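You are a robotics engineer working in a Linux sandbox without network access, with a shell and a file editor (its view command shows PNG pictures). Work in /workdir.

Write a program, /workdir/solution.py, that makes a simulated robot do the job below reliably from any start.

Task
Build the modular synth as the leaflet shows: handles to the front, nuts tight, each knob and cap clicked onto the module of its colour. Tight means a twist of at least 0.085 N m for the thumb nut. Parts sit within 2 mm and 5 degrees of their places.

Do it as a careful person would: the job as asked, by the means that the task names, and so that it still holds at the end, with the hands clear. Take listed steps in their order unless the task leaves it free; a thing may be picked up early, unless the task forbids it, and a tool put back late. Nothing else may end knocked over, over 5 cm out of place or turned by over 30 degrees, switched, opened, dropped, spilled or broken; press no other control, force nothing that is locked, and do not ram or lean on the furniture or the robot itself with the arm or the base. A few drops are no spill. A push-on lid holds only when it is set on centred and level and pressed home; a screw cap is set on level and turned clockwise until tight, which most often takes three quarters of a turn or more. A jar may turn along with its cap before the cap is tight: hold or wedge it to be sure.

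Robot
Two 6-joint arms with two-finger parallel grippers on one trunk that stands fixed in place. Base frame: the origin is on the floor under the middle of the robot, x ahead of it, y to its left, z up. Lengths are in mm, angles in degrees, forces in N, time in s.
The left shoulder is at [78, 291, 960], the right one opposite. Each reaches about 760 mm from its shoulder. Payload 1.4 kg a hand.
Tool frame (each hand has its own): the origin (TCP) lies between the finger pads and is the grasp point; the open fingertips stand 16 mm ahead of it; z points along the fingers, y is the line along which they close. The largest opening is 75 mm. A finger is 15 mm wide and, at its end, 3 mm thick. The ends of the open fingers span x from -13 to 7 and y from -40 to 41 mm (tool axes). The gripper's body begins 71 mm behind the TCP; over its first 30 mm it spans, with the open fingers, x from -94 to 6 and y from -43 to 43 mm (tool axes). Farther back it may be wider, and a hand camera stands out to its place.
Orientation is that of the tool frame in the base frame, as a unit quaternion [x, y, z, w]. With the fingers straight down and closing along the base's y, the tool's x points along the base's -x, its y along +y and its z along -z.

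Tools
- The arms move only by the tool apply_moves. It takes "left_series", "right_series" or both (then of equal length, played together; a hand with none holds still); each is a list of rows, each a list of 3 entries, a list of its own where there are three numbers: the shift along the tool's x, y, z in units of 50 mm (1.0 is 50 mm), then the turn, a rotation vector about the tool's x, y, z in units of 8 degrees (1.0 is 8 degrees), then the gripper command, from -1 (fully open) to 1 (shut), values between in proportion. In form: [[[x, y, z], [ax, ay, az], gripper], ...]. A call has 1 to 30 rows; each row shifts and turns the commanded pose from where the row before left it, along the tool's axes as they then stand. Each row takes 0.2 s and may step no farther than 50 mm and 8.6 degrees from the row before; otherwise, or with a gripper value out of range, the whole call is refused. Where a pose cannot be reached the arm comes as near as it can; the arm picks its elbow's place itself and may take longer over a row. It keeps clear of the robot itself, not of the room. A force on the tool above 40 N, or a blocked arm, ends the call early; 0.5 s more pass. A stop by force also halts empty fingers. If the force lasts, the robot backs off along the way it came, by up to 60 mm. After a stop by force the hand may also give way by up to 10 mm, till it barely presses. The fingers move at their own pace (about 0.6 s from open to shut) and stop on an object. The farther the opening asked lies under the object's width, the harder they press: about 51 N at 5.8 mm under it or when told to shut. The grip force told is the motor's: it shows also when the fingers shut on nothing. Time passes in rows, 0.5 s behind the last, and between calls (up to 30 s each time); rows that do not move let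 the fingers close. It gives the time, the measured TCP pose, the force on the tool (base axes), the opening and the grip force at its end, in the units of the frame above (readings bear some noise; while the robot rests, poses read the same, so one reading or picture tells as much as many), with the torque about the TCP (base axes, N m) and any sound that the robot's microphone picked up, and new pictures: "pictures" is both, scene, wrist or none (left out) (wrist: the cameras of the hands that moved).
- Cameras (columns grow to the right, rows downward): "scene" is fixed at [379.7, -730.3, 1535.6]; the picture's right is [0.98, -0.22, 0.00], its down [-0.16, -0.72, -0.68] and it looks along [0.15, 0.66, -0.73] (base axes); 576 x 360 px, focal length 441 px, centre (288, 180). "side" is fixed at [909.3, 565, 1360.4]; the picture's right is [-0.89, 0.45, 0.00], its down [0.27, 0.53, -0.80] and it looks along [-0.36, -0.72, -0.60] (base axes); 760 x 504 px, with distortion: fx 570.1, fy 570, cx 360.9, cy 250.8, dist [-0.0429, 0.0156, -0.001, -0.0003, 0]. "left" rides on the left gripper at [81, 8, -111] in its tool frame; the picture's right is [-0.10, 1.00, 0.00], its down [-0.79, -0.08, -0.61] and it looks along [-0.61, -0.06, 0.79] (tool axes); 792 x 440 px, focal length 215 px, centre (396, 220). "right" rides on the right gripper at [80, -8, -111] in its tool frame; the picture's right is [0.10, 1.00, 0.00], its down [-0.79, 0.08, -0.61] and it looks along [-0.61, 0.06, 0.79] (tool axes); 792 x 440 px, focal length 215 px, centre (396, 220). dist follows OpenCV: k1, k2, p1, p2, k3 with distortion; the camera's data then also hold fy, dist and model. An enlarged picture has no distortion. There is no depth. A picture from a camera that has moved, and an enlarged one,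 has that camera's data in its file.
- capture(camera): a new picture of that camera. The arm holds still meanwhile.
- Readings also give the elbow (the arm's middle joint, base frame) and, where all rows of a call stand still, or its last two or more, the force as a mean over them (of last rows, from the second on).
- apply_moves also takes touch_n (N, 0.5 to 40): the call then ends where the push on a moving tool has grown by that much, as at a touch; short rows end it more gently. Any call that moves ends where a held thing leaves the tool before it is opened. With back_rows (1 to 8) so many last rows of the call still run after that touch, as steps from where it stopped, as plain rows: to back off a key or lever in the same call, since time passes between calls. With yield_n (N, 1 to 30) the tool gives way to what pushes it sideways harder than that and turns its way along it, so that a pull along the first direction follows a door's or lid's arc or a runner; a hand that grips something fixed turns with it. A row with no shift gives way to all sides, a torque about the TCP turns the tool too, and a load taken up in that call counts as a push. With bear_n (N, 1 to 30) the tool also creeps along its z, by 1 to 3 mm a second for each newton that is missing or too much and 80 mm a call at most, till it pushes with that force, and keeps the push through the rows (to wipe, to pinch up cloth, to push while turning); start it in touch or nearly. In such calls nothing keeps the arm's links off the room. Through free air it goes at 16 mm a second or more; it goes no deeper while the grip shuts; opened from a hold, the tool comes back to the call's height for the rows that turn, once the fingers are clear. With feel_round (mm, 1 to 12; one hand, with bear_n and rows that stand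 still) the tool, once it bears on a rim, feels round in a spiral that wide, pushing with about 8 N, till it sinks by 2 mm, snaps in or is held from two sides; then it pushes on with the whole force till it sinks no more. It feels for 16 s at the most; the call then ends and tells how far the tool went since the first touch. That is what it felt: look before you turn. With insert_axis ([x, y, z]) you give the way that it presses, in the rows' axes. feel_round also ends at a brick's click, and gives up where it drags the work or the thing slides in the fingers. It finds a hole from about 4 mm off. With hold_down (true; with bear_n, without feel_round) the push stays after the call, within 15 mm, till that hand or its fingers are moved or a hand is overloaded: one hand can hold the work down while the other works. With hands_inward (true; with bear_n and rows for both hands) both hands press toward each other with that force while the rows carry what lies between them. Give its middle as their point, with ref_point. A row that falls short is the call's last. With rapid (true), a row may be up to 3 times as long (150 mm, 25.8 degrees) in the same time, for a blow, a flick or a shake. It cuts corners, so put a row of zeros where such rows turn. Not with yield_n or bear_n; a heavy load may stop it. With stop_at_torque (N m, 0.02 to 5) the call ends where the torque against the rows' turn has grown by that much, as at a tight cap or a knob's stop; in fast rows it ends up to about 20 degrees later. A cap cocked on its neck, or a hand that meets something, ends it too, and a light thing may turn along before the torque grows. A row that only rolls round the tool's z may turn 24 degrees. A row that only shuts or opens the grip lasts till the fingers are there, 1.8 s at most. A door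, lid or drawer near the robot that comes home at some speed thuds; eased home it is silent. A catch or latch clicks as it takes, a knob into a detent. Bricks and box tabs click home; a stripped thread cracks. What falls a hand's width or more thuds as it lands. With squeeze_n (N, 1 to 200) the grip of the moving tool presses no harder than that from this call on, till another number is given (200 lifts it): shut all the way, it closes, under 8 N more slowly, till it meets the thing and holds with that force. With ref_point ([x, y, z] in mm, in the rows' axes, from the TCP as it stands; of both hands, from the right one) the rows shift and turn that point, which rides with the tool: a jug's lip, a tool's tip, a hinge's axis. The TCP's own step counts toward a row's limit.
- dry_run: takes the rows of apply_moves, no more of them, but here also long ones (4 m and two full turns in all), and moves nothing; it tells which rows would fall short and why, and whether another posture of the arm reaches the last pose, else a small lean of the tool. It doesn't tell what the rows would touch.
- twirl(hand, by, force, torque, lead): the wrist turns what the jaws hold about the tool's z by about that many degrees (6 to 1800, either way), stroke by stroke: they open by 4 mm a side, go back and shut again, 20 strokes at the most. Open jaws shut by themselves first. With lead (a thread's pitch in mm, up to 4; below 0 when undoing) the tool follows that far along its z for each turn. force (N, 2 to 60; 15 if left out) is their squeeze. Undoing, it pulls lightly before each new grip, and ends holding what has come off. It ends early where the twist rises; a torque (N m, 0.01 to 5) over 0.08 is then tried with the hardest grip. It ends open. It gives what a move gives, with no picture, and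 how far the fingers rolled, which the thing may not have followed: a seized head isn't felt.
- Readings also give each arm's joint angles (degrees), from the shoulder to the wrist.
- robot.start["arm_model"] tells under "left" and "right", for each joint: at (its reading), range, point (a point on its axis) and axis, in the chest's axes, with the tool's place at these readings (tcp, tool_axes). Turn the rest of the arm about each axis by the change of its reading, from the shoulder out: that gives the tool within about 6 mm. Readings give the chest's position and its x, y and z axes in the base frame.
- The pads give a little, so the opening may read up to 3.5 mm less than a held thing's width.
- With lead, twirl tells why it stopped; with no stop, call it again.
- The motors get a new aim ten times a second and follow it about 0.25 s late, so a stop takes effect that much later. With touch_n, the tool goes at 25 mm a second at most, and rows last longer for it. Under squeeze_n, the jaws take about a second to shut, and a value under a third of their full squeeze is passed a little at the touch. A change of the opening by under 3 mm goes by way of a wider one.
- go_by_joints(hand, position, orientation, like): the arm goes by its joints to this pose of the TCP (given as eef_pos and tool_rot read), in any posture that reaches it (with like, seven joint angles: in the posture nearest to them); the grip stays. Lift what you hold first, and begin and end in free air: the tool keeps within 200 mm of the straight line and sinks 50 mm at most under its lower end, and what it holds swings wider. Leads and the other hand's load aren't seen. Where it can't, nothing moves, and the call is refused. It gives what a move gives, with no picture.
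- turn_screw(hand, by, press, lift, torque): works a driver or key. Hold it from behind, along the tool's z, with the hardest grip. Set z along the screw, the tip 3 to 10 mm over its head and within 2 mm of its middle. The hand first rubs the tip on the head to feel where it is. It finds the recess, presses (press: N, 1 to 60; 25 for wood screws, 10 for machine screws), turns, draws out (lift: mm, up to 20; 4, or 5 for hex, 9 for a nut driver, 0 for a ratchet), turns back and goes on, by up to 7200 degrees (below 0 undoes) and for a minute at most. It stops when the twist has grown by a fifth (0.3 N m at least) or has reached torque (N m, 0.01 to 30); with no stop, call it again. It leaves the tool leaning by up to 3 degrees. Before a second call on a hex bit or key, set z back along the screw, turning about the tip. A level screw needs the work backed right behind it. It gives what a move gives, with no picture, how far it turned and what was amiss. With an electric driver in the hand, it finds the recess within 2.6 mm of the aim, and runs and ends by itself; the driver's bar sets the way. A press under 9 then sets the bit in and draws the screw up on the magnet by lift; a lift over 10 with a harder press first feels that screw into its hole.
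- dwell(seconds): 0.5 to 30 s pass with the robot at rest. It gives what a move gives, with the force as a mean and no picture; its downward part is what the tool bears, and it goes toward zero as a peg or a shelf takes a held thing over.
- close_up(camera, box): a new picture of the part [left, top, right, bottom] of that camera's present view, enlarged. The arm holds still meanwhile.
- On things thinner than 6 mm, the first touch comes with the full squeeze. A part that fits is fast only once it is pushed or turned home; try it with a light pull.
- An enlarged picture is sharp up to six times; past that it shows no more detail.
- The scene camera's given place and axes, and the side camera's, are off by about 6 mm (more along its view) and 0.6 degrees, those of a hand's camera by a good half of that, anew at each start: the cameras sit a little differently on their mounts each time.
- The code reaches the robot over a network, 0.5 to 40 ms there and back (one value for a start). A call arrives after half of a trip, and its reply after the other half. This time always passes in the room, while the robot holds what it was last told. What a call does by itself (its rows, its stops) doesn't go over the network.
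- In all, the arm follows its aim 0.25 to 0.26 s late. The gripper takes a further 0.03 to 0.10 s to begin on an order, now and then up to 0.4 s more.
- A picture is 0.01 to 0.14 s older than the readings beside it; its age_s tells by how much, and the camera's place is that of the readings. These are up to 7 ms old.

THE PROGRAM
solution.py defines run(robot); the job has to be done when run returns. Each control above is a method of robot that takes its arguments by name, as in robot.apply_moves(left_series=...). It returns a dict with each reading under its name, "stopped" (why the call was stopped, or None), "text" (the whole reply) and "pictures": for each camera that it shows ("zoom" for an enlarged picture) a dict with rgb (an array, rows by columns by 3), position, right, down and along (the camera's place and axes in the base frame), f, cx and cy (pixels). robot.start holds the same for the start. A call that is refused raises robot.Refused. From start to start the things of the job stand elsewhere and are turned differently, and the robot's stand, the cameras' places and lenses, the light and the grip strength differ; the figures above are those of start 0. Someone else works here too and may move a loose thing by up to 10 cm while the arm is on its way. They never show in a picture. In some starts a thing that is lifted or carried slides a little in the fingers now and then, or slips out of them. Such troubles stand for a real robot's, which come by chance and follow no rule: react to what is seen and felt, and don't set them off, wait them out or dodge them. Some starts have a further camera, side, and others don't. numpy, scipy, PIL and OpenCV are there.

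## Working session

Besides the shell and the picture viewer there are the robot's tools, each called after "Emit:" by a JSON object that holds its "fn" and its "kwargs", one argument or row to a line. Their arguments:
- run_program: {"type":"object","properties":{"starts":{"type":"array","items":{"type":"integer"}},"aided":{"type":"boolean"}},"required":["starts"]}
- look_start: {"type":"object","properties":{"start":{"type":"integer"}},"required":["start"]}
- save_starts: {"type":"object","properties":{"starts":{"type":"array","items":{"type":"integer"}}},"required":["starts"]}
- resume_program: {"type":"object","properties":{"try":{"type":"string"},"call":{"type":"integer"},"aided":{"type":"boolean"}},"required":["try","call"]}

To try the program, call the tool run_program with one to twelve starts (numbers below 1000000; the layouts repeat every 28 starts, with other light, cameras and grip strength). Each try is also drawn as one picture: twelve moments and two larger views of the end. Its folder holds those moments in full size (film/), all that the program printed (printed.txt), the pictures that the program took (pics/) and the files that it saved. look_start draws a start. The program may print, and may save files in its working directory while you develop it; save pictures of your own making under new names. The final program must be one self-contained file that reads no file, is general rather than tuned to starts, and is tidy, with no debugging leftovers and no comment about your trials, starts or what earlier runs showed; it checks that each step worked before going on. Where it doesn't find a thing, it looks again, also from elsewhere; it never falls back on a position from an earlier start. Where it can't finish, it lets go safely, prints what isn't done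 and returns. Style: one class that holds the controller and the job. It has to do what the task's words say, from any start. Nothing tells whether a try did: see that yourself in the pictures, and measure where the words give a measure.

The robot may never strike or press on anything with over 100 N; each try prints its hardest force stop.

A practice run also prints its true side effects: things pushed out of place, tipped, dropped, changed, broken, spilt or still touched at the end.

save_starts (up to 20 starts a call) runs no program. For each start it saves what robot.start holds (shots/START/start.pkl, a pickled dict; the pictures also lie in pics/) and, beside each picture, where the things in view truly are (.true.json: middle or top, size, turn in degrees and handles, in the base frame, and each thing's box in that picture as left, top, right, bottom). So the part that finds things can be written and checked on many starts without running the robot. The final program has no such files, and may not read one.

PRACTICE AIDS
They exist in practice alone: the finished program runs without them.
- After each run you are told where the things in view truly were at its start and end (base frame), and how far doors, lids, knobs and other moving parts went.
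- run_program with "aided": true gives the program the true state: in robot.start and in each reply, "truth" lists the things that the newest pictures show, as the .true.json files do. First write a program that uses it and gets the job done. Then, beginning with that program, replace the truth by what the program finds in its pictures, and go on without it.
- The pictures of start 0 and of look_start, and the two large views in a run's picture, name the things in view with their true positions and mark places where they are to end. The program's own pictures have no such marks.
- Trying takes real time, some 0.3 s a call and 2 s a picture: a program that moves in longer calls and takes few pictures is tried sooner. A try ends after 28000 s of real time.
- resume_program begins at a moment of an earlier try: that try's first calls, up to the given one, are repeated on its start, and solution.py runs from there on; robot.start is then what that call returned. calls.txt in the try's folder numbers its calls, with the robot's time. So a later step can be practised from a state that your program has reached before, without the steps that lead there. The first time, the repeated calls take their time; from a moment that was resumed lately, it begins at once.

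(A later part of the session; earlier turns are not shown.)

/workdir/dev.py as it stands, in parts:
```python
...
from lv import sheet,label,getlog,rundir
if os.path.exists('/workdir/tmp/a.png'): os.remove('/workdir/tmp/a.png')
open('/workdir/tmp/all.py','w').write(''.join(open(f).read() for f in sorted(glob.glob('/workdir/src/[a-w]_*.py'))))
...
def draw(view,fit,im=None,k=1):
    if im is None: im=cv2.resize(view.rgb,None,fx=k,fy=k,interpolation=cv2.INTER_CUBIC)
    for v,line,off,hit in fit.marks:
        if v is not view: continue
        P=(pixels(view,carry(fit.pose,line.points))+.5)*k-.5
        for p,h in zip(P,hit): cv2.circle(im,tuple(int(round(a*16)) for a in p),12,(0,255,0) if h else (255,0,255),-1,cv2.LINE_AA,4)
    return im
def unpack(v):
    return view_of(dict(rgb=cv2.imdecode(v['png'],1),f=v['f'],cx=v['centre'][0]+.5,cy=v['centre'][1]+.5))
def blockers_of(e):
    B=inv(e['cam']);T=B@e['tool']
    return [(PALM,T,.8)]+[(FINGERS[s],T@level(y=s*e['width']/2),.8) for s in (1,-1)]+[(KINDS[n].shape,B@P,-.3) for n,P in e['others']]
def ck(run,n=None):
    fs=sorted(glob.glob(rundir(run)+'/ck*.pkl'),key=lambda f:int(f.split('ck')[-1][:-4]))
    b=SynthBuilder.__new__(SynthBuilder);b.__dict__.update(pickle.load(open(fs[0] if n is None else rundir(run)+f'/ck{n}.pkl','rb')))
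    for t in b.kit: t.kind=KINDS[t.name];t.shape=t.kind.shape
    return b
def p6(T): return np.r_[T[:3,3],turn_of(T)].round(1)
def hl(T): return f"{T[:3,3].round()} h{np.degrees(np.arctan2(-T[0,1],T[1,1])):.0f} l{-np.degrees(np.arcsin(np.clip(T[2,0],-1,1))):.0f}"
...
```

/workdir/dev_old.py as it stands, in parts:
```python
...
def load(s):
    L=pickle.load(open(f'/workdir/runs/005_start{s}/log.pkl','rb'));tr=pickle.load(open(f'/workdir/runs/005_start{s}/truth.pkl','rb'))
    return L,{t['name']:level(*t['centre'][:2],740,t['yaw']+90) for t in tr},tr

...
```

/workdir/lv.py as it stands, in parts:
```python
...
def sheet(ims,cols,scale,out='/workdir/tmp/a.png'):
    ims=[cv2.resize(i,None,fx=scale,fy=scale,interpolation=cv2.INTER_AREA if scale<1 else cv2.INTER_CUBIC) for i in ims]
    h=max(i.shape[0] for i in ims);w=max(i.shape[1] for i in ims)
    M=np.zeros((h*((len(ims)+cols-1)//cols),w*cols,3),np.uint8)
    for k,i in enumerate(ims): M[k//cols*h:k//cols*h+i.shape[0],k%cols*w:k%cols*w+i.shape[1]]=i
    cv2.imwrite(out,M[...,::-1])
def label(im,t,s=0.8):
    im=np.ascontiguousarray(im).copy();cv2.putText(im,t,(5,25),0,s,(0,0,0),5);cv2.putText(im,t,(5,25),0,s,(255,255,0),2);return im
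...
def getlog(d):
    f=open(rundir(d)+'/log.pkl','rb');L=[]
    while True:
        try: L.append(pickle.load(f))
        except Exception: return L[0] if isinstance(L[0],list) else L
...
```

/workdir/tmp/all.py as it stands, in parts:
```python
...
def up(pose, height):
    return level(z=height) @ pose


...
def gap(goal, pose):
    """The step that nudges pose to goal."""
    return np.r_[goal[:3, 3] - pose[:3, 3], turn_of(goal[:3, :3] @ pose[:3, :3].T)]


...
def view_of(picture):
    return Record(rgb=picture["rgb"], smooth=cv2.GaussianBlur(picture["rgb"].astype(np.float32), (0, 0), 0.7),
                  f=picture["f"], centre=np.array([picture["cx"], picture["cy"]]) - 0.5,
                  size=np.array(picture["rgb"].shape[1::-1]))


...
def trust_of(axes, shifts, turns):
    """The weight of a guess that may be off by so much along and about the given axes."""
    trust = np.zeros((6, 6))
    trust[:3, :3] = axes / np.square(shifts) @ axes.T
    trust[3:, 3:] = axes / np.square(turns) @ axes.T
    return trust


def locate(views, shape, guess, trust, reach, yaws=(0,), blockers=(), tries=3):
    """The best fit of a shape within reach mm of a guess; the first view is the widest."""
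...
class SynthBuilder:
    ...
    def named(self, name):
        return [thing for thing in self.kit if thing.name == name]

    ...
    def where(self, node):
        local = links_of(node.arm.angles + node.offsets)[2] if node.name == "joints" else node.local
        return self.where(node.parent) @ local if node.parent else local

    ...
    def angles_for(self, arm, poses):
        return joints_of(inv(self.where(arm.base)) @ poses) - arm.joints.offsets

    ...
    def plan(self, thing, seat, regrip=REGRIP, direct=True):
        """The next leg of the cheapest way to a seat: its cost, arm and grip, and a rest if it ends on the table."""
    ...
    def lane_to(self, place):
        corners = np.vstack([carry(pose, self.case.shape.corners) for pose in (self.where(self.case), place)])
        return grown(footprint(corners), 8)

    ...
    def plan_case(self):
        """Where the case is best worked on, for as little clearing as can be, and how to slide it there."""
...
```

View /workdir/start0/pics/000_scene.png

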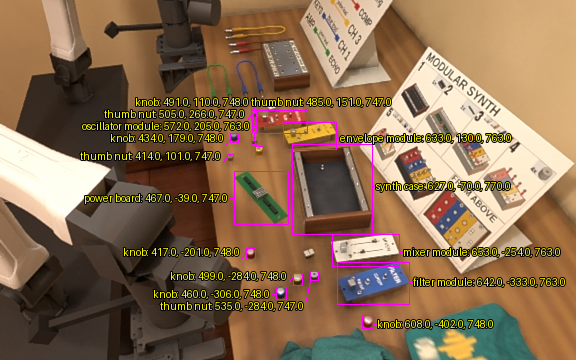

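```bash
cd /workdir && ls runs/020_start0 | head -30; sed -n 1,140p runs/020_start0/o.txt | cut -c1-220
```

```text
calls.pkl
calls.txt
ck111.pkl
ck174.pkl
ck285.pkl
ck316.pkl
ck412.pkl
ck525.pkl
ck621.pkl
ck731.pkl
ck827.pkl
film
film.png
log.pkl
o.txt
pics
printed.txt
solution.py
8   #0 l tool  sh 0.86 n 222 sur 1.7 d [ 3.2  0.9 -3.1 -0.3  0.1  0.3]
9   #1 l tool  sh 0.87 n 311 sur 1.7 d [ 0.4 -0.2 -0.3  0.1  0.3  0.1]
10   #2 l tool  sh 0.88 n 362 sur 3.2 d [ 0.9 -0.2 -0.7  0.1  0.2  0.1]
23   #3 r tool  sh 0.83 n 218 sur 2.4 d [ 2.8  3.5 -5.8  0.1  0.6  0.1]
24   #4 r tool  sh 0.73 n 260 sur 3.1 d [-1.  -0.2  0.8 -0.2 -0.3  0. ]
25   #5 r tool  sh 0.69 n 287 sur 0.7 d [ 0.  -0.  -0.  -0.1 -0.2  0. ]
27   #6 wide right
27   #7 r board  sh 0.98 n 1002 sur 1.6 d [ 6.   2.5 -9.7 -1.6  4.1  0.6]
27   #8 r red module  sh 0.97 n 411 sur 0.4 d [22.3  0.7  0.8  0.  -0.1 -2.8]
27   #9 r red module  sh 0.61 n 263 sur 1.5 d [23.3  2.6 -0.3 -0.5 -0.4 -2.5]
27   #10 r blue module  sh 0.92 n 391 sur 1.4 d [ 4.3 -2.4 -1.6 -0.1 -0.2  2.6]
27   #11 r blue module  sh 0.67 n 257 sur 0.8 d [ 3.8 -2.1 -1.   0.1 -0.   2.5]
27   #12 r yellow module  sh 0.79 n 283 sur 1.3 d [ 1.2  2.1 -0.4 -0.6 -0.2 -2.2]
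27   #13 r yellow module  sh 0.60 n 217 sur 2.5 d [ 1.2  2.5 -0.7 -1.2 -0.3 -2.4]
27   #14 r white module  sh 0.97 n 544 sur 2.4 d [-3.1  0.2  2.2 -0.2 -0.1 -1. ]
27   #15 r white module  sh 0.62 n 316 sur 2.2 d [-3.   0.1  2.  -0.3 -0.1 -1. ]
27   spot [ 430. -200.    0.]
27   #16 r nut BAD sh 0.21 n 39 sur 0.6 d [-2.2  0.5  0.1 -0.4 -0.3 -0.1]
27   #17 r red knob  sh 0.98 n 171 sur 0.9 d [-1.5  0.1 -0.7 -0.2  0.4  0. ]
27   #18 r cap BAD sh 0.24 n 35 sur 1.1 d [ 2.4  5.2 -0.  -0.2  0.2 53.4]
27   spot [ 468. -308.    0.]
27   #19 r nut BAD sh 0.26 n 47 sur 0.2 d [ 2.1 -0.1 -0.  -0.1 -0.1 -0.1]
27   #20 r blue knob  sh 0.98 n 170 sur 0.6 d [-0.6  0.9  0.2  0.1  0.4  0.1]
27   #21 r cap BAD sh 0.24 n 35 sur 0.4 d [ -0.2   0.8   0.2   0.2   0.2 -11.8]
27   spot [ 552. -234.    0.]
27   #22 r nut BAD sh 0.34 n 42 sur 0.2 d [-9.5 -0.3 -0.1 -0.1 -0.1  0. ]
27   #23 r cap  sh 0.92 n 93 sur 0.5 d [-2.8 -0.2  0.1 -0.3  0.3  7.7]
27   spot [ 506. -284.    0.]
27   #24 r nut BAD sh 0.32 n 46 sur 0.2 d [ 5.2 -1.9  0.1 -0.1 -0.1 -0. ]
27   #25 r yellow knob  sh 0.96 n 137 sur 0.5 d [ 2.2 -2.   0.1  0.2  0.4 -0. ]
27   #26 r cap BAD sh 0.31 n 38 sur 0.1 d [ 3.2 -2.2 -0.1 -0.   0.1  1.4]
27   spot [ 616. -410.    0.]
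27   #27 r nut BAD sh 0.25 n 31 sur 1.4 d [-2.9  0.1  0.3 -0.7 -0.9  0.1]
27   #28 r red knob  sh 0.97 n 117 sur 0.3 d [-3.6  0.5  0.2 -0.2 -0.   0. ]
27   #29 r cap BAD sh 0.39 n 41 sur 0.3 d [ -3.6   0.6  -0.1   0.2   0.  -12.3]
27   spot [ 562. -174.    0.]
27   spot [ 546. -288.    0.]
27   #30 r nut  sh 0.94 n 123 sur 0.3 d [-2.4  0.4  0.1 -0.2 -0.1 -0. ]
27   spot [436. 104.   0.]
27   #31 r nut  sh 0.96 n 142 sur 0.2 d [ 1.7 -1.1  0.1 -0.  -0.1 -0.1]
27   spot [ 582. -424.    0.]
27   spot [ 508. -422.    0.]
27   spot [ 548. -418.    0.]
27   #32 r nut BAD sh 0.20 n 30 sur 0.1 d [11.  -4.2  0.  -0.  -0.   0. ]
27   spot [ 584. -176.    0.]
27   spot [ 566. -152.    0.]
27   #33 r nut BAD sh 0.21 n 23 sur 0.1 d [-0.1  6.   0.   0.   0.   0. ]
27   spot [ 606. -182.    0.]
27   #34 r nut BAD sh 0.26 n 26 sur 0.2 d [-3.4 12.1  0.   0.1  0.   0. ]
40   #35 wide right
40   #36 r blue module  sh 0.93 n 492 sur 2.4 d [-0.6 -5.7  2.7 -0.9  0.4 -0. ]
40   #37 r white module  sh 0.97 n 758 sur 1.5 d [ 0.5 -0.4  0.  -0.1 -0.2  0.1]
40   #38 r case  sh 0.88 n 563 sur 1.1 d [ 1.2  9.8  0.1 -0.2  0.2 -1. ]
40   #39 r case  sh 0.84 n 537 sur 1.0 d [ 2.2 10.3 -0.7 -0.2 -0.1 -1. ]
40   front False
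40   front False
40   #40 r case  sh 0.56 n 390 sur 2.8 d [ 4.1  3.1 -2.1 -0.3 -0.4 -1.1]
40   #41 r case BAD sh 0.55 n 358 sur 0.4 d [ 2.2  2.7 -0.1 -0.1 -0.  -0.9]
40   #42 r case BAD sh 0.44 n 331 sur 3.3 d [ -8.4  -3.7  -2.    0.1  -0.5 -10.6]
40   #43 r case BAD sh 0.45 n 305 sur 2.6 d [-10.4  -3.5  -0.1   0.6  -0.1 -10. ]
40   spot [ 570. -170.    0.]
40   spot [ 362. -224.    0.]
40   #44 r nut BAD sh 0.19 n 28 sur 0.2 d [-8.  10.   0.  -0.   0.1  0. ]
40   spot [ 692. -434.    0.]
40   #45 r nut BAD sh 0.21 n 54 sur 1.0 d [-1.3 -7.5  0.2 -0.5 -0.7  0. ]
40   spot [ 366. -202.    0.]
40   #46 r yellow knob BAD sh 0.06 n 8 sur 0.1 d [ -1.5 -11.1   0.    0.    0.    0. ]
40   spot [440.  14.   0.]
40   #47 r nut BAD sh 0.19 n 7 sur 0.1 d [ 7.2  9.9  0.   0.  -0.  -0. ]
40   spot [ 366. -262.    0.]
40   #48 r nut BAD sh 0.11 n 18 sur 0.2 d [-9.2 13.5  0.   0.  -0.   0. ]
40   spot [ 570. -146.    0.]
40   #49 r nut BAD sh 0.17 n 17 sur 0.1 d [3.9 1.5 0.1 0.  0.1 0. ]
40   spot [ 366. -180.    0.]
40   #50 r yellow knob BAD sh 0.10 n 13 sur 0.0 d [-1.3  0.6  0.   0.  -0.  -0. ]
40   spot [ 698. -358.    0.]
40   #51 r blue knob BAD sh 0.50 n 5 sur 0.1 d [-2.9 11.8 -0.   0.  -0.   0. ]
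40   spot [ 670. -360.    0.]
40   #52 r yellow knob BAD sh 0.11 n 4 sur 0.1 d [ 0.8  9.2 -0.   0.  -0.   0. ]
60   #53 wide left
60   #54 l red module  sh 0.94 n 442 sur 2.0 d [-18.7 -12.5   6.2  -2.   -1.4   0.7]
60   #55 l board  sh 0.87 n 615 sur 1.3 d [ 0.  -0.1 -1.7 -0.  -0.1 -0.2]
60   spot [446. 182.   0.]
60   #56 l nut BAD sh 0.35 n 54 sur 0.3 d [ 1.4  1.   0.1 -0.2 -0.1 -0. ]
60   #57 l blue knob  sh 0.93 n 137 sur 0.6 d [-0.8  0.5 -0.6  0.1  0.1 -0.1]
60   #58 l cap BAD sh 0.24 n 30 sur 0.6 d [ -3.3   1.   -0.1  -0.4   0.1 -17.2]
60   spot [498. 154.   0.]
60   #59 l nut  sh 0.94 n 119 sur 0.5 d [-2.1  1.2  0.2 -0.4 -0.1  0. ]
60   #60 l cap BAD sh 0.25 n 27 sur 0.6 d [ -3.5   1.9  -0.    0.    0.2 -30. ]
60   spot [518. 272.   0.]
60   #61 l nut  sh 0.90 n 119 sur 0.4 d [-2.9 -1.4  0.1 -0.1 -0.3  0. ]
60   #62 l cap BAD sh 0.26 n 29 sur 0.4 d [-4.6 -1.3 -0.  -0.2  0.1  6.5]
60   spot [574. 284.   0.]
60   #63 l cap  sh 0.94 n 89 sur 0.4 d [-4.1 -1.7 -0.1 -0.1  0.1 18. ]
60   spot [502. 114.   0.]
60   #64 l yellow knob  sh 0.94 n 111 sur 0.3 d [-0.3 -0.  -0.   0.2  0.2  0. ]
60   spot [458. 380.   0.]
60   spot [582.  48.   0.]
60   spot [506. 378.   0.]
60   spot [552. 378.   0.]
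60   spot [604. 370.   0.]
60   spot [660. 226.   0.]
60   spot [506. 400.   0.]
60   spot [462. 402.   0.]
60   spot [554. 400.   0.]
60   spot [500. 484.   0.]
60   spot [552. 454.   0.]
60   spot [554. 484.   0.]
60   spot [502. 458.   0.]
68   #65 wide left
68   #66 l red module  sh 0.89 n 489 sur 1.1 d [ 1.3  0.2 -0.5  0.  -0.3  0.1]
68   #67 l yellow module  sh 0.75 n 325 sur 1.8 d [-0.6 -0.8  0.1  0.   0.1  0.1]
68   spot [508. 380.   0.]
68   spot [660. 220.   0.]
68   spot [556. 380.   0.]
68   spot [356. 186.   0.]
68   spot [602. 370.   0.]
68   spot [356. 298.   0.]
68   spot [600.  98.   0.]
68   spot [638. 388.   0.]
68   spot [704. 374.   0.]
68   spot [594. 240.   0.]
68   spot [354. 222.   0.]
68   spot [678. 370.   0.]
68   spot [356. 250.   0.]
68   spot [356. 272.   0.]
75   #68 wide left
75   #69 l red module  sh 0.90 n 431 sur 0.7 d [-0.5 -0.6 -0.7 -0.1  0.1  0. ]
75   #70 l yellow module  sh 0.96 n 481 sur 1.4 d [-0.8 -0.2  0.6 -0.   0.2 -0.1]
75   spot [352. 346.   0.]
75   spot [412. 378.   0.]
75   spot [412. 400.   0.]
75   spot [460. 378.   0.]
75   spot [460. 402.   0.]
75   spot [580.  48.   0.]
75   spot [506. 376.   0.]
75   spot [662. 234.   0.]
75   spot [554. 378.   0.]
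75   spot [506. 400.   0.]
75   spot [686.  28.   0.]
```

```bash
cd /workdir && grep -v "spot\|BAD sh 0.[0-4]" runs/020_start0/o.txt | sed -n 50,175p | cut -c1-260; sed -n 105,120p runs/020_start0/calls.txt | cut -c1-200
```

```text
81   #73 l yellow module  sh 0.84 n 485 sur 2.1 d [-1.2  0.8  0.5  0.   0.2 -0.2]
97   #74 wide right
97   #75 r white module  sh 0.96 n 536 sur 1.0 d [ 1.2  1.   0.3 -0.2 -0.2  0.1]
97   #76 r case  sh 0.97 n 2907 sur 1.7 d [ 1.2  1.8 -1.5 -0.4  0.2 -0.6]
97   #77 r case  sh 0.97 n 2319 sur 1.7 d [ 1.5  1.8 -1.7 -0.4  0.1 -0.6]
97   front True
97   front False
105   #78 wide right
105   #79 r blue module  sh 0.98 n 480 sur 1.3 d [ 0.   0.8  1.4 -0.1 -0.  -0.2]
105   #80 r white module  sh 0.97 n 615 sur 1.8 d [ 1.3  0.  -1.1 -0.4 -0.1 -0.1]
105   #81 r case  sh 0.96 n 1073 sur 1.4 d [-0.4 -0.5 -0.5 -0.1  0.2  0.2]
105   #82 chart
105 SURVEY [('case', 641, -63, -5), ('board', 480, -33, 23), ('red module', 584, 212, 0), ('blue module', 658, -326, 5), ('yellow module', 646, 138, 5), ('white module', 669, -246, -3), ('nut', 516, 273, 0), ('nut', 498, 157, 0), ('nut', 426, 107, 0), ('nut', 
105 CHECKPOINT call 111 real 125
105 === CASE
105 PLAN CASE 21.4 [641.2 -63.4 736.6  -0.    0.1  -5.1] -> [446.  -40.  736.6  -0.    0.1  -5.1] ('right', '[ -33. -109.   53.] h-0 l24')
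105 PLAN board [480. -33.] 5.5 right [481. -34. 758.] h113 l12 rest [ 424.  -316.   736.7    0.     0.    15. ]
122 !!! SETBACK RuntimeError: the board is not seen where it was expected
134   #86 wide right
134   #87 r case  sh 0.98 n 901 sur 0.7 d [ 1.   0.1  0.4 -0.1 -0.2 -0. ]
134   #88 r board  sh 0.98 n 900 sur 1.0 d [-0.  -0.1  0.5  0.   0.4 -1.7]
134   #89 r blue module  sh 0.92 n 397 sur 1.9 d [ 3.4 -1.1 -1.8  0.1 -0.1  0.1]
134   #90 r blue module  sh 0.67 n 261 sur 1.3 d [ 2.8 -0.7 -1.1  0.3  0.   0. ]
134   #91 r yellow module  sh 0.80 n 288 sur 1.2 d [ 1.9  3.4  0.2 -0.3 -0.3  0.2]
134   #92 r yellow module BAD sh 0.55 n 196 sur 2.1 d [ 1.9  3.8 -0.1 -0.9 -0.3  0. ]
134   #93 r white module  sh 0.98 n 516 sur 2.2 d [-2.1  0.7  1.8 -0.1 -0.1  1.7]
134   #94 r white module  sh 0.63 n 311 sur 2.0 d [-0.9  0.5  1.3 -0.2  0.3  1.7]
134   #96 r red knob  sh 0.95 n 148 sur 0.8 d [-0.2 -0.8 -0.5 -0.   0.4  0. ]
134   #99 r blue knob  sh 0.98 n 149 sur 0.4 d [-0.1 -0.   0.1  0.1  0.3 -0. ]
134   #102 r cap  sh 0.90 n 84 sur 0.4 d [-0.   1.   0.1 -0.2  0.2 10.4]
134   #104 r yellow knob  sh 0.97 n 124 sur 0.4 d [ 1.7 -0.7  0.   0.3  0.2 -0. ]
134   #107 r red knob  sh 0.95 n 103 sur 0.2 d [ 1.9 -0.6  0.1 -0.  -0.1 -0. ]
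134   #109 r nut  sh 0.93 n 110 sur 0.3 d [-2.9  1.4  0.1 -0.2 -0.1  0. ]
134   #110 r nut  sh 0.96 n 139 sur 0.3 d [ 1.6  4.6  0.2  0.  -0.1 -0. ]
146   #114 wide right
146   #115 r blue module  sh 0.91 n 472 sur 1.7 d [-1.7  0.7  0.5 -0.   0.4 -0.1]
146   #116 r white module  sh 0.97 n 710 sur 1.9 d [ 0.2 -0.5  0.3  0.  -0.2  0. ]
161   #120 wide left
161   #121 l board  sh 0.90 n 642 sur 0.9 d [ 0.7  0.3 -0.1 -0.3  0.3  0. ]
161   #122 l case  sh 0.92 n 1099 sur 1.0 d [ 0.3  0.1 -0.8  0.1  0.1  0.2]
161   #123 l red module  sh 0.95 n 449 sur 1.1 d [-0.2 -0.9  0.8 -0.2  0.1 -0.1]
161   #124 l red module  sh 0.68 n 289 sur 0.8 d [-0.1 -0.9  0.6 -0.1  0.1 -0.2]
161   #126 l blue knob  sh 0.88 n 127 sur 0.6 d [-1.4 -0.2 -0.4  0.1  0.3 -0. ]
161   #128 l nut  sh 0.95 n 117 sur 0.5 d [-2.2  0.2  0.1 -0.4 -0.1 -0. ]
161   #131 l cap  sh 0.95 n 89 sur 0.4 d [-1.  -0.3 -0.1 -0.1  0.1 18. ]
161   #132 l nut  sh 0.92 n 119 sur 0.3 d [-1.8 -0.2  0.  -0.1 -0.2 -0. ]
161   #133 l yellow knob  sh 0.95 n 109 sur 0.2 d [-0.6  1.2 -0.   0.2  0.1 -0. ]
169   #134 wide left
169   #135 l red module  sh 0.89 n 488 sur 1.2 d [ 1.   1.2 -0.3  0.  -0.2  0.2]
169   #136 l yellow module  sh 0.88 n 379 sur 1.6 d [-0.6 -0.8 -0.3  0.   0.1  0.2]
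169   #137 chart
169 SURVEY [('case', 639, -64, -5), ('board', 478, -34, 23), ('red module', 582, 212, 0), ('blue module', 656, -327, 5), ('yellow module', 644, 137, 5), ('white module', 666, -247, -3), ('nut', 514, 273, 0), ('nut', 495, 157, 0), ('nut', 424, 107, 0), ('nut', 
169 CHECKPOINT call 174 real 204
169 === CASE
169 PLAN CASE 21.8 [639.  -63.8 736.2  -0.1   0.1  -5.2] -> [446.  -40.  736.2  -0.1   0.1  -5.2] ('right', '[ -33. -109.   53.] h-0 l24')
169 PLAN board [478. -34.] 5.5 right [478. -34. 760.] h23 l8 rest [292.  128.  736.3   0.    0.   90. ]
193   #138 r board  sh 0.97 n 890 sur 1.2 d [ 1.   1.4  1.4  0.1  0.2 -0. ]
194   #139 r board  sh 0.97 n 907 sur 1.2 d [-0.5  0.3  0.1  0.   0.4  0. ]
196   #140 r board  sh 0.96 n 845 sur 1.1 d [-0.2  0.2 -0.6 -0.   0.3  0. ]
197 grasped board r [478. -33. 761.] h23 l8 F [-6.6, -4.3, 5.5] Tz -0.02 w 20.7 elb 50.0
197    in hand [-0.3 -0.3  0.9  0.2  0.1 -0.1]
198   #141 r board  sh 0.84 n 690 sur 1.7 d [ 1.   0.2 -0.  -0.6  1.5  0.1]
203   #142 r board  sh 0.87 n 757 sur 0.9 d [-0.  -0.1 -0.   0.9 -0.  -0. ]
206 lowered 0.1 [ 0.9 -1.4] r [293. 125. 761.] h90 l8 F [-0.9, -0.9, 5.6] Tz 0.02 w 20.7 elb 61.0
208 HEARD thud
211 !!! SETBACK RuntimeError: the board is not seen where it was expected
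222   #146 wide right
222   #147 r case  sh 0.96 n 883 sur 0.9 d [ 0.1  1.3 -0.2 -0.  -0.  -0.1]
222   #148 r blue module  sh 0.93 n 399 sur 2.0 d [ 3.7 -0.6 -2.   0.1 -0.1 -0.1]
222   #149 r blue module  sh 0.67 n 258 sur 1.4 d [ 3.1 -0.3 -1.4  0.3  0.1 -0.2]
222   #150 r yellow module  sh 0.79 n 281 sur 1.0 d [ 1.8  4.   0.1 -0.3 -0.2  0. ]
222   #151 r yellow module BAD sh 0.55 n 195 sur 2.0 d [ 2.   4.6 -0.4 -0.9 -0.3 -0.2]
222   #152 r white module  sh 0.97 n 505 sur 2.0 d [-3.5  1.1  1.7 -0.1 -0.   1.5]
222   #153 r white module  sh 0.63 n 306 sur 2.1 d [-2.3  1.   1.2 -0.2  0.4  1.5]
222   #155 r red knob  sh 0.95 n 144 sur 0.7 d [ 0.6  0.3 -0.5  0.   0.4  0. ]
222   #158 r cap  sh 0.91 n 83 sur 0.4 d [-1.3 -0.4  0.  -0.2  0.2 10.3]
222   #160 r blue knob  sh 0.98 n 143 sur 0.5 d [0.3 0.9 0.1 0.1 0.4 0. ]
222   #163 r yellow knob  sh 0.96 n 120 sur 0.4 d [ 2.2 -2.   0.   0.2  0.3 -0. ]
222   #166 r red knob  sh 0.95 n 100 sur 0.1 d [ 1.8 -2.2  0.  -0.  -0.1 -0. ]
222   #168 r nut  sh 0.93 n 108 sur 0.2 d [-2.5  0.   0.  -0.2 -0.   0. ]
222   #171 r nut  sh 0.96 n 136 sur 0.3 d [ 3.5  5.8  0.2  0.1 -0.1 -0. ]
235   #174 wide right
235   #175 r blue module  sh 0.92 n 480 sur 1.6 d [-1.3 -0.6  0.4 -0.1  0.4 -0.1]
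235   #176 r white module  sh 0.96 n 712 sur 2.0 d [ 0.4 -0.4  0.3  0.  -0.2  0. ]
251   #182 wide left
251   #183 l case  sh 0.93 n 1068 sur 0.5 d [-0.2 -0.7 -0.2  0.   0.1  0.2]
251   #184 l red module  sh 0.95 n 448 sur 1.3 d [ 0.6  0.3  1.  -0.3  0.1 -0.3]
251   #185 l red module  sh 0.68 n 290 sur 1.0 d [ 0.7  0.3  0.9 -0.2  0.  -0.3]
251   #187 l blue knob  sh 0.89 n 129 sur 0.5 d [-0.4  1.3 -0.4 -0.   0.2 -0. ]
251   #189 l nut  sh 0.93 n 116 sur 0.5 d [-1.2 -0.4  0.1 -0.4 -0.1 -0. ]
251   #191 l nut  sh 0.91 n 119 sur 0.3 d [-0.4 -0.9  0.  -0.1 -0.2 -0. ]
251   #192 l cap  sh 0.93 n 87 sur 0.4 d [-1.6 -1.  -0.1 -0.1  0.1 18.1]
251   #193 l yellow knob  sh 0.96 n 110 sur 0.3 d [ 0.4  0.5  0.1  0.2  0.2 -0. ]
260   #194 wide left
260   #195 l red module  sh 0.88 n 479 sur 0.9 d [ 0.5  0.8 -0.6 -0.  -0.1  0.1]
260   #196 l yellow module  sh 0.89 n 381 sur 1.3 d [ 0.3 -1.  -0.5  0.1  0.   0.2]
268   #197 wide left
268   #198 l red module  sh 0.92 n 441 sur 0.8 d [ 0.1 -1.  -0.3 -0.  -0.  -0.1]
268   #199 l yellow module  sh 0.96 n 481 sur 1.6 d [-1.1  0.1  0.6 -0.   0.2 -0.1]
275   #200 wide left
275   #201 l red module  sh 0.81 n 410 sur 1.8 d [ 0.8  0.7 -0.7  0.5 -0.4  0.2]
275   #202 l yellow module  sh 0.85 n 495 sur 2.0 d [-1.2  0.9  0.8 -0.1  0.1 -0.1]
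275   #203 l case  sh 0.95 n 1084 sur 0.7 d [-0.6 -0.  -0.1  0.   0.1 -0.1]
290   #204 wide right
290   #205 r case  sh 0.97 n 2829 sur 1.0 d [ 0.6  0.9 -1.  -0.   0.1 -0. ]
290   #206 r white module  sh 0.96 n 533 sur 0.8 d [ 0.3  0.6 -0.2  0.  -0.1  0.1]
298   #207 wide right
298   #208 r blue module  sh 0.98 n 487 sur 1.3 d [-0.7  0.5  1.3 -0.  -0.1 -0.1]
298   #209 r white module  sh 0.95 n 610 sur 2.2 d [ 1.4  0.  -0.8 -0.3 -0.2 -0.1]
298   #210 r case  sh 0.96 n 1081 sur 1.5 d [-0.7 -0.6 -0.6 -0.1  0.1  0.2]
306   #211 wide right
313   #212 wide right
313   #213 r case  sh 0.98 n 757 sur 0.7 d [-0.3  1.1 -0.4  0.1  0.  -0.1]
313   #214 r white module  sh 0.97 n 599 sur 1.1 d [-0.2 -0.4 -0.1  0.1 -0.1  0.1]
313   #215 r blue module  sh 0.88 n 428 sur 3.2 d [ 2.1 -1.3 -1.5  0.7  0.   0.1]
313   #216 r red module  sh 0.94 n 354 sur 2.1 d [-1.  -0.2  1.4  0.1  0.2 -0.1]
328   #217 wide left
335   #218 wide left
335   #219 l red module  sh 0.91 n 406 sur 1.4 d [-0.5 -1.6 -0.8 -0.6  0.1 -0.2]
335   #220 l yellow module  sh 0.94 n 500 sur 1.6 d [-0.9 -0.   1.2 -0.3  0.1 -0. ]
335   #221 l white module  sh 0.93 n 343 sur 2.1 d [ 1.1 -0.7  0.4  0.5  0.2  0.2]
335   #222 chart
335 SURVEY [('case', 637, -67, -6), ('red module', 581, 209, 0), ('blue module', 654, -330, 5), ('yellow module', 643, 134, 5), ('white module', 664, -251, -4), ('nut', 514, 271, 0), ('nut', 495, 155, 0), ('nut', 422, 105, 0), ('nut', 546, -281, 0), ('red knob
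335 CHECKPOINT call 285 real 381
335 === CASE
335 PLAN CASE 11.7 [637.1 -66.5 735.8  -0.1   0.1  -5.5] -> [446.  -40.  735.8  -0.1   0.1  -5.5] ('right', '[ -33. -109.   53.] h-0 l24')
105 100.3 s close_up
106 100.3 s close_up
107 105.4 s apply_moves
108 105.4 s capture
109 105.8 s close_up
110 105.9 s close_up
111 106.1 s close_up
112 120.3 s apply_moves
113 121.8 s apply_moves
114 121.8 s close_up
115 122.1 s close_up
116 122.4 s close_up
117 122.7 s close_up
118 122.7 s close_up
119 122.8 s close_up
120 123.6 s apply_moves
```

```bash
cd /workdir && grep -n "#8[345] " runs/020_start0/o.txt; python lv.py 020_start0 2 0.7 83 84 85 82 && cat > tmp/q.py <<'E'
exec(open('dev.py').read().replace("if os.path.exists('/workdir/tmp/a.png')","if 0"))
b=ck('020_start0',111)
C=pickle.load(open('runs/020_start0/calls.pkl','rb'))
for c in C:
    if 100<c['t']<135: print(round(c['t']),c['hand'],c['aim'],c['q'],hl(c['tool']),p6(c['tool']))
board=b.named('board')[0]
t=time.time();pc=b.plan_case();print(time.time()-t)
b.lane=b.lane_to(pc.place)
t=time.time();p=b.plan(board,pc.place@b.steps[0].seat,direct=False);print(time.time()-t)
g=up(b.where(board)@p.grip.pose,42);print(hl(g),p6(g),b.angles_for(p.arm,g))
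E
python tmp/q.py
```

```text
197:122   #83 r board BAD sh 0.05 n 29 sur 6.1 d [ 3.8 13.3  3.4  0.6 -0.5 -0.1]
198:122   #84 r board BAD sh 0.13 n 71 sur 6.3 d [ 8.1 12.7  8.7  0.5 -0.5 -3. ]
199:122   #85 r board BAD sh 0.15 n 277 sur 10.4 d [22.4  9.2 24.2 -1.4 -2.5 -0.9]
105 right [-6.44 25.49 87.87 44.91 -2.59 -4.82] [-6.28 25.83 87.72 45.33 -3.15 -5.55] [ 501. -350.  919.] h-10 l25 [ 500.5 -349.6  919.1   13.6  154.3   -3.1]
122 right [33.11 58.95 55.98 66.21 11.08 78.19] [32.92 58.28 56.37 65.87 10.54 77.71] [483. -32. 805.] h113 l12 [ 483.1  -32.1  805.1 -143.3   94.1   14.3]
124 right [32.92 58.28 56.37 65.87 10.54 77.71] [32.92 58.44 56.2  65.99 10.54 77.71] [483. -32. 804.] h113 l12 [ 483.   -32.1  804.4 -143.4   94.1   14.4]
124 right [32.92 58.28 56.37 65.87 10.54 77.71] [32.92 58.45 56.19 65.99 10.54 77.71] [483. -32. 804.] h113 l12 [ 483.   -32.1  804.4 -143.3   94.1   14.4]
126 right [32.92 57.21 53.56 69.99 10.54 77.71] [32.92 57.37 54.15 69.21 10.54 77.71] [482. -33. 822.] h113 l12 [ 482.2  -32.6  822.2 -143.4   94.2   14.4]
128 right [32.92 56.68 52.33 71.85 10.54 77.71] [32.92 56.84 52.69 71.35 10.54 77.79] [481. -33. 833.] h113 l12 [ 481.4  -33.1  832.8 -143.6   94.2   14.5]
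134 right [15.19 25.36 73.56 69.55 -3.44 -8.23] [15.32 25.78 73.52 68.96 -2.79 -7.49] [ 454. -189.  974.] h10 l16 [ 454.3 -189.   973.6  -14.4  163.6    2.2]
5.309614419937134
2.1837499141693115
[481. -34. 800.] h113 l12 [ 480.5  -34.   799.8 -144.2   95.1   15.2] [32.91 59.66 54.93 67.43 10.48 77.66]
```

View /workdir/tmp/a.png

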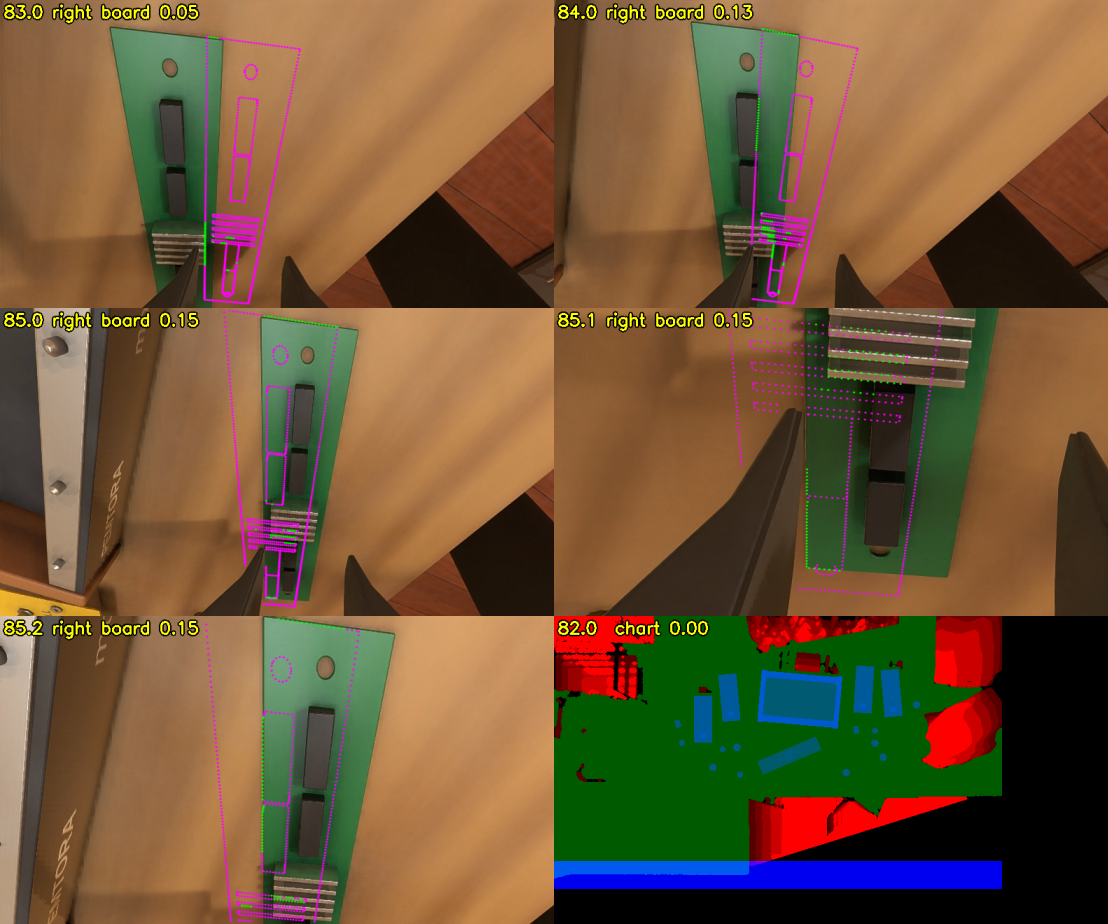

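```bash
cd /workdir && cat > tmp/q.py <<'E'
exec(open('dev.py').read())
L=getlog('020_start0');b=ck('020_start0',111)
e=L[85];v=unpack(e['views'][0]);cam=e['cam']
ims=[]
for name in ('board','case'):
    th=b.named(name)[0];g=inv(cam)@b.where(th)
    fit=locate([v],th.shape,g,trust_of(np.eye(3),[30,30,30],[3,3,3]),60,(-4,0,4),blockers_of(e)[:3])
    print(name,fit.share,fit.seen,gap(cam@fit.pose,cam@g))
    cam2=b.where(th)@inv(fit.pose);print(' cam err',gap(cam2,cam),' tool err',gap(cam2@inv(cam)@e['tool'],e['tool']))
    ims.append(draw(v,fit))
sheet(ims,2,.7)
for a in b.arms: print(a.hand,a.joints.offsets,gap(a.base.local,a.foot),np.sqrt(np.diag(b.spread)[a.joints.slot]))
E
python tmp/q.py; cat runs/020_start0/printed.txt | head -30
```

```text
board 0.8757806370401122 504.99813607386864 [11.04  7.29 10.33  1.57 -1.55 -0.05]
 cam err [-6.78 -3.02 -8.79 -1.57  1.55  0.05]  tool err [-9.46 -5.7  -9.99 -1.57  1.55  0.05]
case 0.49614348132283326 262.61721305623814 [ 18.09  38.56 -15.92   7.23   7.36   3.08]
 cam err [-45.48  -8.58   8.51  -7.23  -7.36  -3.08]  tool err [-27.32 -19.64  -7.68  -7.23  -7.36  -3.08]
left [ 0.11  0.5   0.09  1.3   1.36 -0.14] [17.78  2.08 -0.4   0.04  0.13  0.07] [0.49 0.52 0.54 0.73 0.33 0.4 ]
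right [ 0.08  0.24 -0.12 -3.94  1.39  2.29] [-0.46  2.24 -1.24  0.14 -0.23  0.05] [0.48 0.5  0.54 0.73 0.3  0.37]
Setback: the board is not seen where it was expected.
Setback: the board is not seen where it was expected.
Setback: no board is found.
Setback: no board is found.
Setback: no board is found.
Setback: no board is found.
Setback: no board is found.
Setback: no board is found.
Not done: board, red module, blue module, yellow module, white module, nut, nut, nut, nut, red knob, red knob, blue knob, blue knob, yellow knob, yellow knob, cap, cap
```

View /workdir/tmp/a.png

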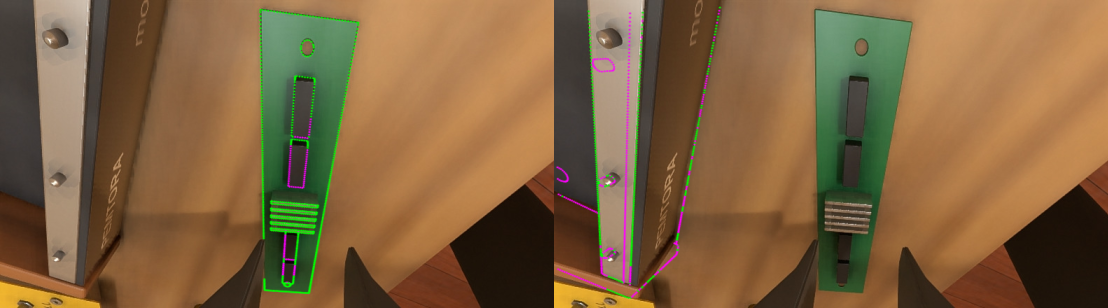

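```bash
cd /workdir && ls runs/020_start0/pics | wc -l; ls runs/020_start0/pics | sed -n 1,12p; ls runs/020_start0/pics | tail -3; ls runs/020_start0/film; python lv.py 020_start0 2 0.7 83r 84r 85.0r 85.1r
```

```text
1502
000_left.json
000_left.png
000_right.json
000_right.png
000_scene.json
000_scene.png
000_side.json
000_side.png
005_zoom.json
005_zoom.png
007_zoom.json
007_zoom.png
992_zoom.png
993_zoom.json
993_zoom.png
00_0s.png
01_40s.png
02_81s.png
03_120s.png
04_183s.png
05_260s.png
06_373s.png
07_521s.png
08_731s.png
09_858s.png
10_1005s.png
11_1145s.png
```

View /workdir/tmp/a.png

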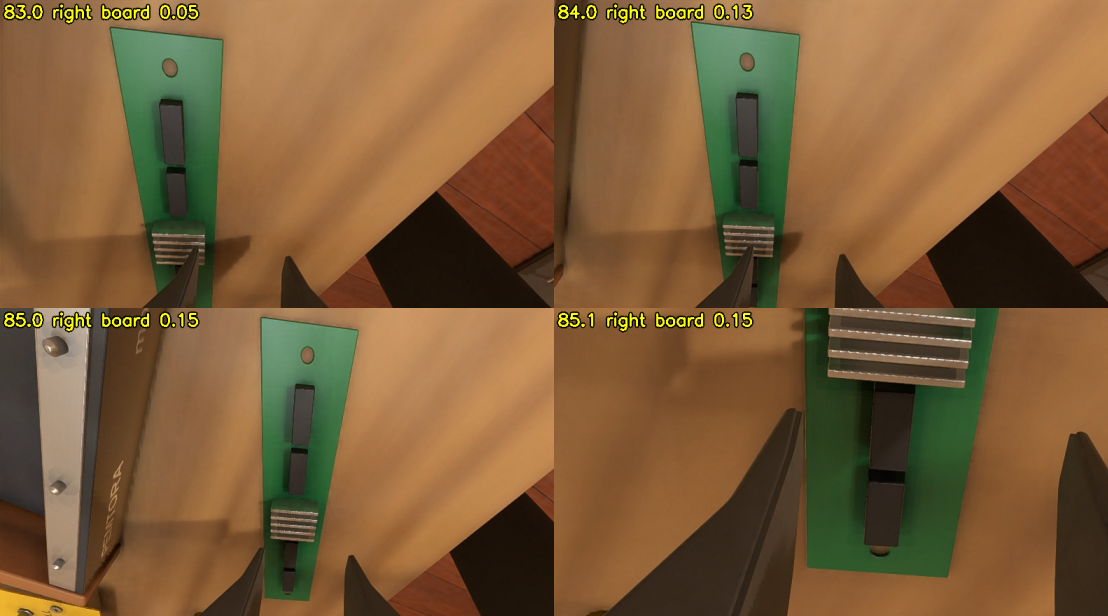

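```bash
cd /workdir/runs/020_start0/pics && for i in 114 115 116 117 118 119; do python -c "
import json;d=json.load(open('${i}_zoom.json'));print($i,{k:v for k,v in d.items() if k not in ('name',)})" | cut -c1-420; done; cd /workdir; python - <<'E'
exec(open('dev.py').read())
L=getlog('020_start0')
for i in (83,84,85): print(L[i]['t'],L[i]['angles'],L[i]['aim'],p6(L[i]['cam']),[ (v['f'],v['centre']) for v in L[i]['views']])
E
```

```text
114 {'position': [377.3, -132.5, 1025.7], 'right': [0.6657, 0.7423, -0.077], 'down': [0.5005, -0.3677, 0.7838], 'along': [0.5535, -0.5603, -0.6163], 'f': 678.1, 'cx': 16.7, 'cy': 469.3, 'age_s': 0.046}
115 {'position': [377.3, -132.5, 1025.7], 'right': [0.6657, 0.7423, -0.0769], 'down': [0.5005, -0.3677, 0.7839], 'along': [0.5535, -0.5603, -0.6163], 'f': 432.3, 'cx': -3.6, 'cy': 442.0, 'age_s': 0.045}
116 {'position': [377.4, -132.5, 1025.7], 'right': [0.6657, 0.7423, -0.0769], 'down': [0.5004, -0.3676, 0.7839], 'along': [0.5536, -0.5603, -0.6162], 'f': 444.4, 'cx': -25.8, 'cy': 454.3, 'age_s': 0.044}
117 {'position': [377.4, -132.5, 1025.7], 'right': [0.6657, 0.7423, -0.0769], 'down': [0.5004, -0.3676, 0.7839], 'along': [0.5536, -0.5603, -0.6162], 'f': 807.8, 'cx': -55.8, 'cy': 474.5, 'age_s': 0.041}
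118 {'position': [377.4, -132.5, 1025.7], 'right': [0.6657, 0.7423, -0.0769], 'down': [0.5004, -0.3676, 0.7839], 'along': [0.5536, -0.5603, -0.6162], 'f': 518.2, 'cx': -161.7, 'cy': 529.8, 'age_s': 0.028}
119 {'position': [377.4, -132.5, 1025.7], 'right': [0.6657, 0.7423, -0.0768], 'down': [0.5004, -0.3676, 0.7839], 'along': [0.5536, -0.5603, -0.6162], 'f': 1291.0, 'cx': -1083.6, 'cy': 1295.5, 'age_s': 0.034}
121.8 [32.92 58.28 56.37 65.87 10.54 77.71] [33.11 58.8  56.03 66.21 11.08 78.19] [ 531.1 -125.9  901.    39.9 -149.6  -71.2] [(407.9, array([338.9, 416.6]))]
121.8 [32.92 58.28 56.37 65.87 10.54 77.71] [33.11 58.8  56.03 66.21 11.08 78.19] [ 531.1 -125.9  901.    39.9 -149.6  -71.2] [(404.8, array([339.4, 413.4]))]
121.8 [32.92 58.28 56.37 65.87 10.54 77.71] [33.11 58.8  56.03 66.21 11.08 78.19] [ 531.1 -125.9  901.    39.9 -149.6  -71.2] [(393.8, array([431.3, 402. ])), (1253.9, array([526. , 335.2])), (535.4, array([443.9, 531.5]))]
```

```bash
cd /workdir/runs/020_start0/pics && python - <<'E'
import json,glob
for f in sorted(glob.glob('*_zoom.json'),key=lambda s:int(s.split('_')[0])):
    d=json.load(open(f));n=int(f.split('_')[0])
    if 118<n<145: print(n,d['position'],d['along'],d['f'],d['age_s'])
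E
```

```text
119 [377.4, -132.5, 1025.7] [0.5536, -0.5603, -0.6162] 1291.0 0.034
120 [377.4, -132.5, 1025.7] [0.5536, -0.5603, -0.6162] 1291.0 0.03
124 [372.4, -333.6, 988.5] [0.8469, -0.1347, -0.5145] 1291.0 0.04
125 [372.4, -333.6, 988.5] [0.8469, -0.1347, -0.5145] 1289.8 0.023
126 [372.4, -333.6, 988.5] [0.8469, -0.1347, -0.5145] 578.2 0.043
130 [516.8, -135.5, 899.3] [-0.3499, 0.6589, -0.6658] 407.9 0.037
131 [516.1, -135.7, 897.6] [-0.3535, 0.6565, -0.6664] 404.8 0.036
132 [515.9, -135.8, 897.4] [-0.354, 0.6562, -0.6665] 389.8 0.033
133 [516.0, -135.8, 897.4] [-0.3537, 0.6564, -0.6664] 393.8 0.039
134 [515.9, -135.8, 897.3] [-0.3538, 0.6563, -0.6664] 1253.9 0.035
135 [515.9, -135.8, 897.3] [-0.3538, 0.6563, -0.6664] 535.4 0.022
143 [339.8, -217.6, 1064.4] [0.7492, 0.1426, -0.6467] 893.6 0.018
144 [339.7, -217.6, 1064.4] [0.7492, 0.1425, -0.6468] 1130.8 0.036
```

```bash
cd /workdir && python - <<'E'
exec(open('dev.py').read())
ims=[]
for n in (130,131,132,133):
    d=json.load(open(f'runs/020_start0/pics/{n}_zoom.json'));im=cv2.imread(f'runs/020_start0/pics/{n}_zoom.png')[...,::-1]
    k=400/d['f'];M=np.array([[k,0,400-k*d['cx']],[0,k,410-k*d['cy']]]);w=cv2.warpAffine(im,M,(850,450))
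    for x in range(0,850,100): cv2.line(w,(x,0),(x,450),(0,255,255),1)
    for y in range(0,450,100): cv2.line(w,(0,y),(850,y),(0,255,255),1)
    ims.append(label(w,str(n)))
sheet(ims,2,.7)
E
```

```text
(no output)
```

View /workdir/tmp/a.png

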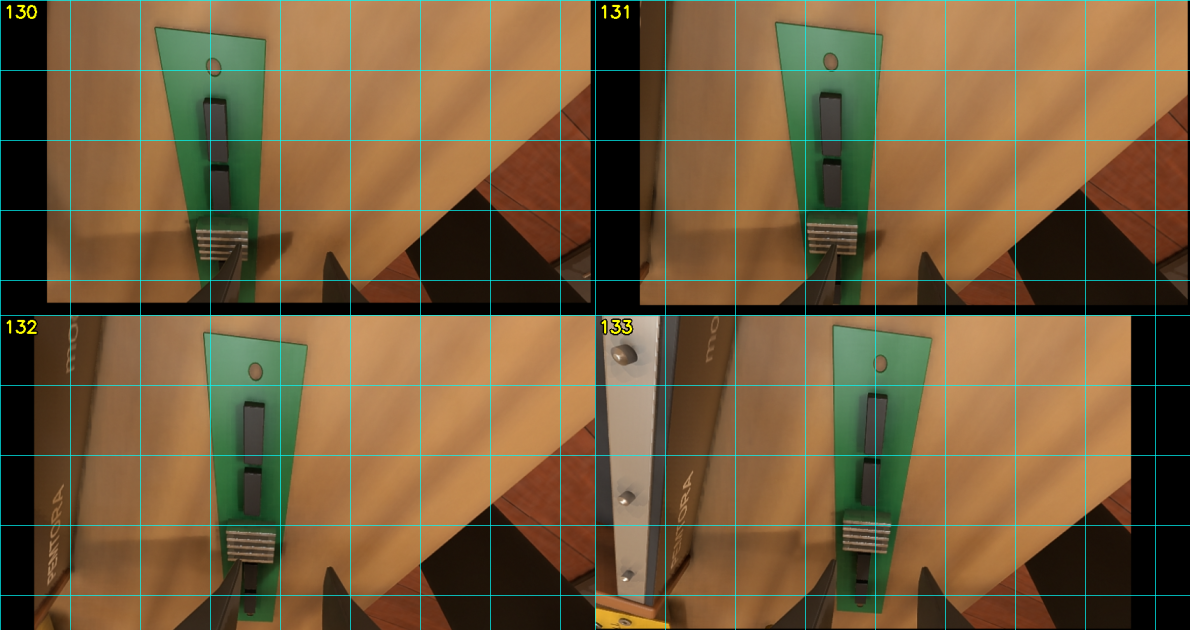

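```bash
cd /workdir && python - <<'E'
exec(open('dev.py').read())
L=getlog('020_start0');b=ck('020_start0',111);e=L[85];cam=e['cam'];th=b.named('board')[0];g=inv(cam)@b.where(th)
print(p6(b.where(th)))
for n in (130,131,132,133,135):
    d=json.load(open(f'runs/020_start0/pics/{n}_zoom.json'));d['rgb']=cv2.imread(f'runs/020_start0/pics/{n}_zoom.png')[...,::-1].copy();v=view_of(d)
    fit=locate([v],th.shape,g,trust_of(np.eye(3),[40,40,40],[2,2,2]),70,(-4,0,4),blockers_of(e)[:3])
    print(n,fit.share,p6(cam@fit.pose))
E
cat runs/020_start0/printed.txt | tail -5; ls runs/020_start0; python - <<'E'
import cv2
ims=[cv2.imread(f'/workdir/runs/020_start0/film/{n}.png') for n in ('02_81s','03_120s','04_183s')]
print(ims[0].shape)
import numpy as np
cv2.imwrite('/workdir/tmp/a.png',np.vstack(ims))
E
```

```text
[480.2 -33.3 736.7   0.    0.   23.2]
130 0.896288494189421 [514.1 -10.7 766.9   2.5  -5.6  23.1]
131 0.8849178404606893 [507.4 -15.3 761.8   2.1  -4.6  23.1]
132 0.8592995597054331 [501.1 -19.4 756.    1.9  -3.4  23.2]
133 0.8773288326319045 [491.3 -26.1 747.    1.3  -1.8  23.2]
135 0.8894010515477302 [489.4 -27.4 745.4   0.8  -1.5  23.2]
Setback: no board is found.
Setback: no board is found.
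Setback: no board is found.
Setback: no board is found.
Not done: board, red module, blue module, yellow module, white module, nut, nut, nut, nut, red knob, red knob, blue knob, blue knob, yellow knob, yellow knob, cap, cap
calls.pkl
calls.txt
ck111.pkl
ck174.pkl
ck285.pkl
ck316.pkl
ck412.pkl
ck525.pkl
ck621.pkl
ck731.pkl
ck827.pkl
film
film.png
log.pkl
o.txt
pics
printed.txt
solution.py
(400, 640, 3)
```

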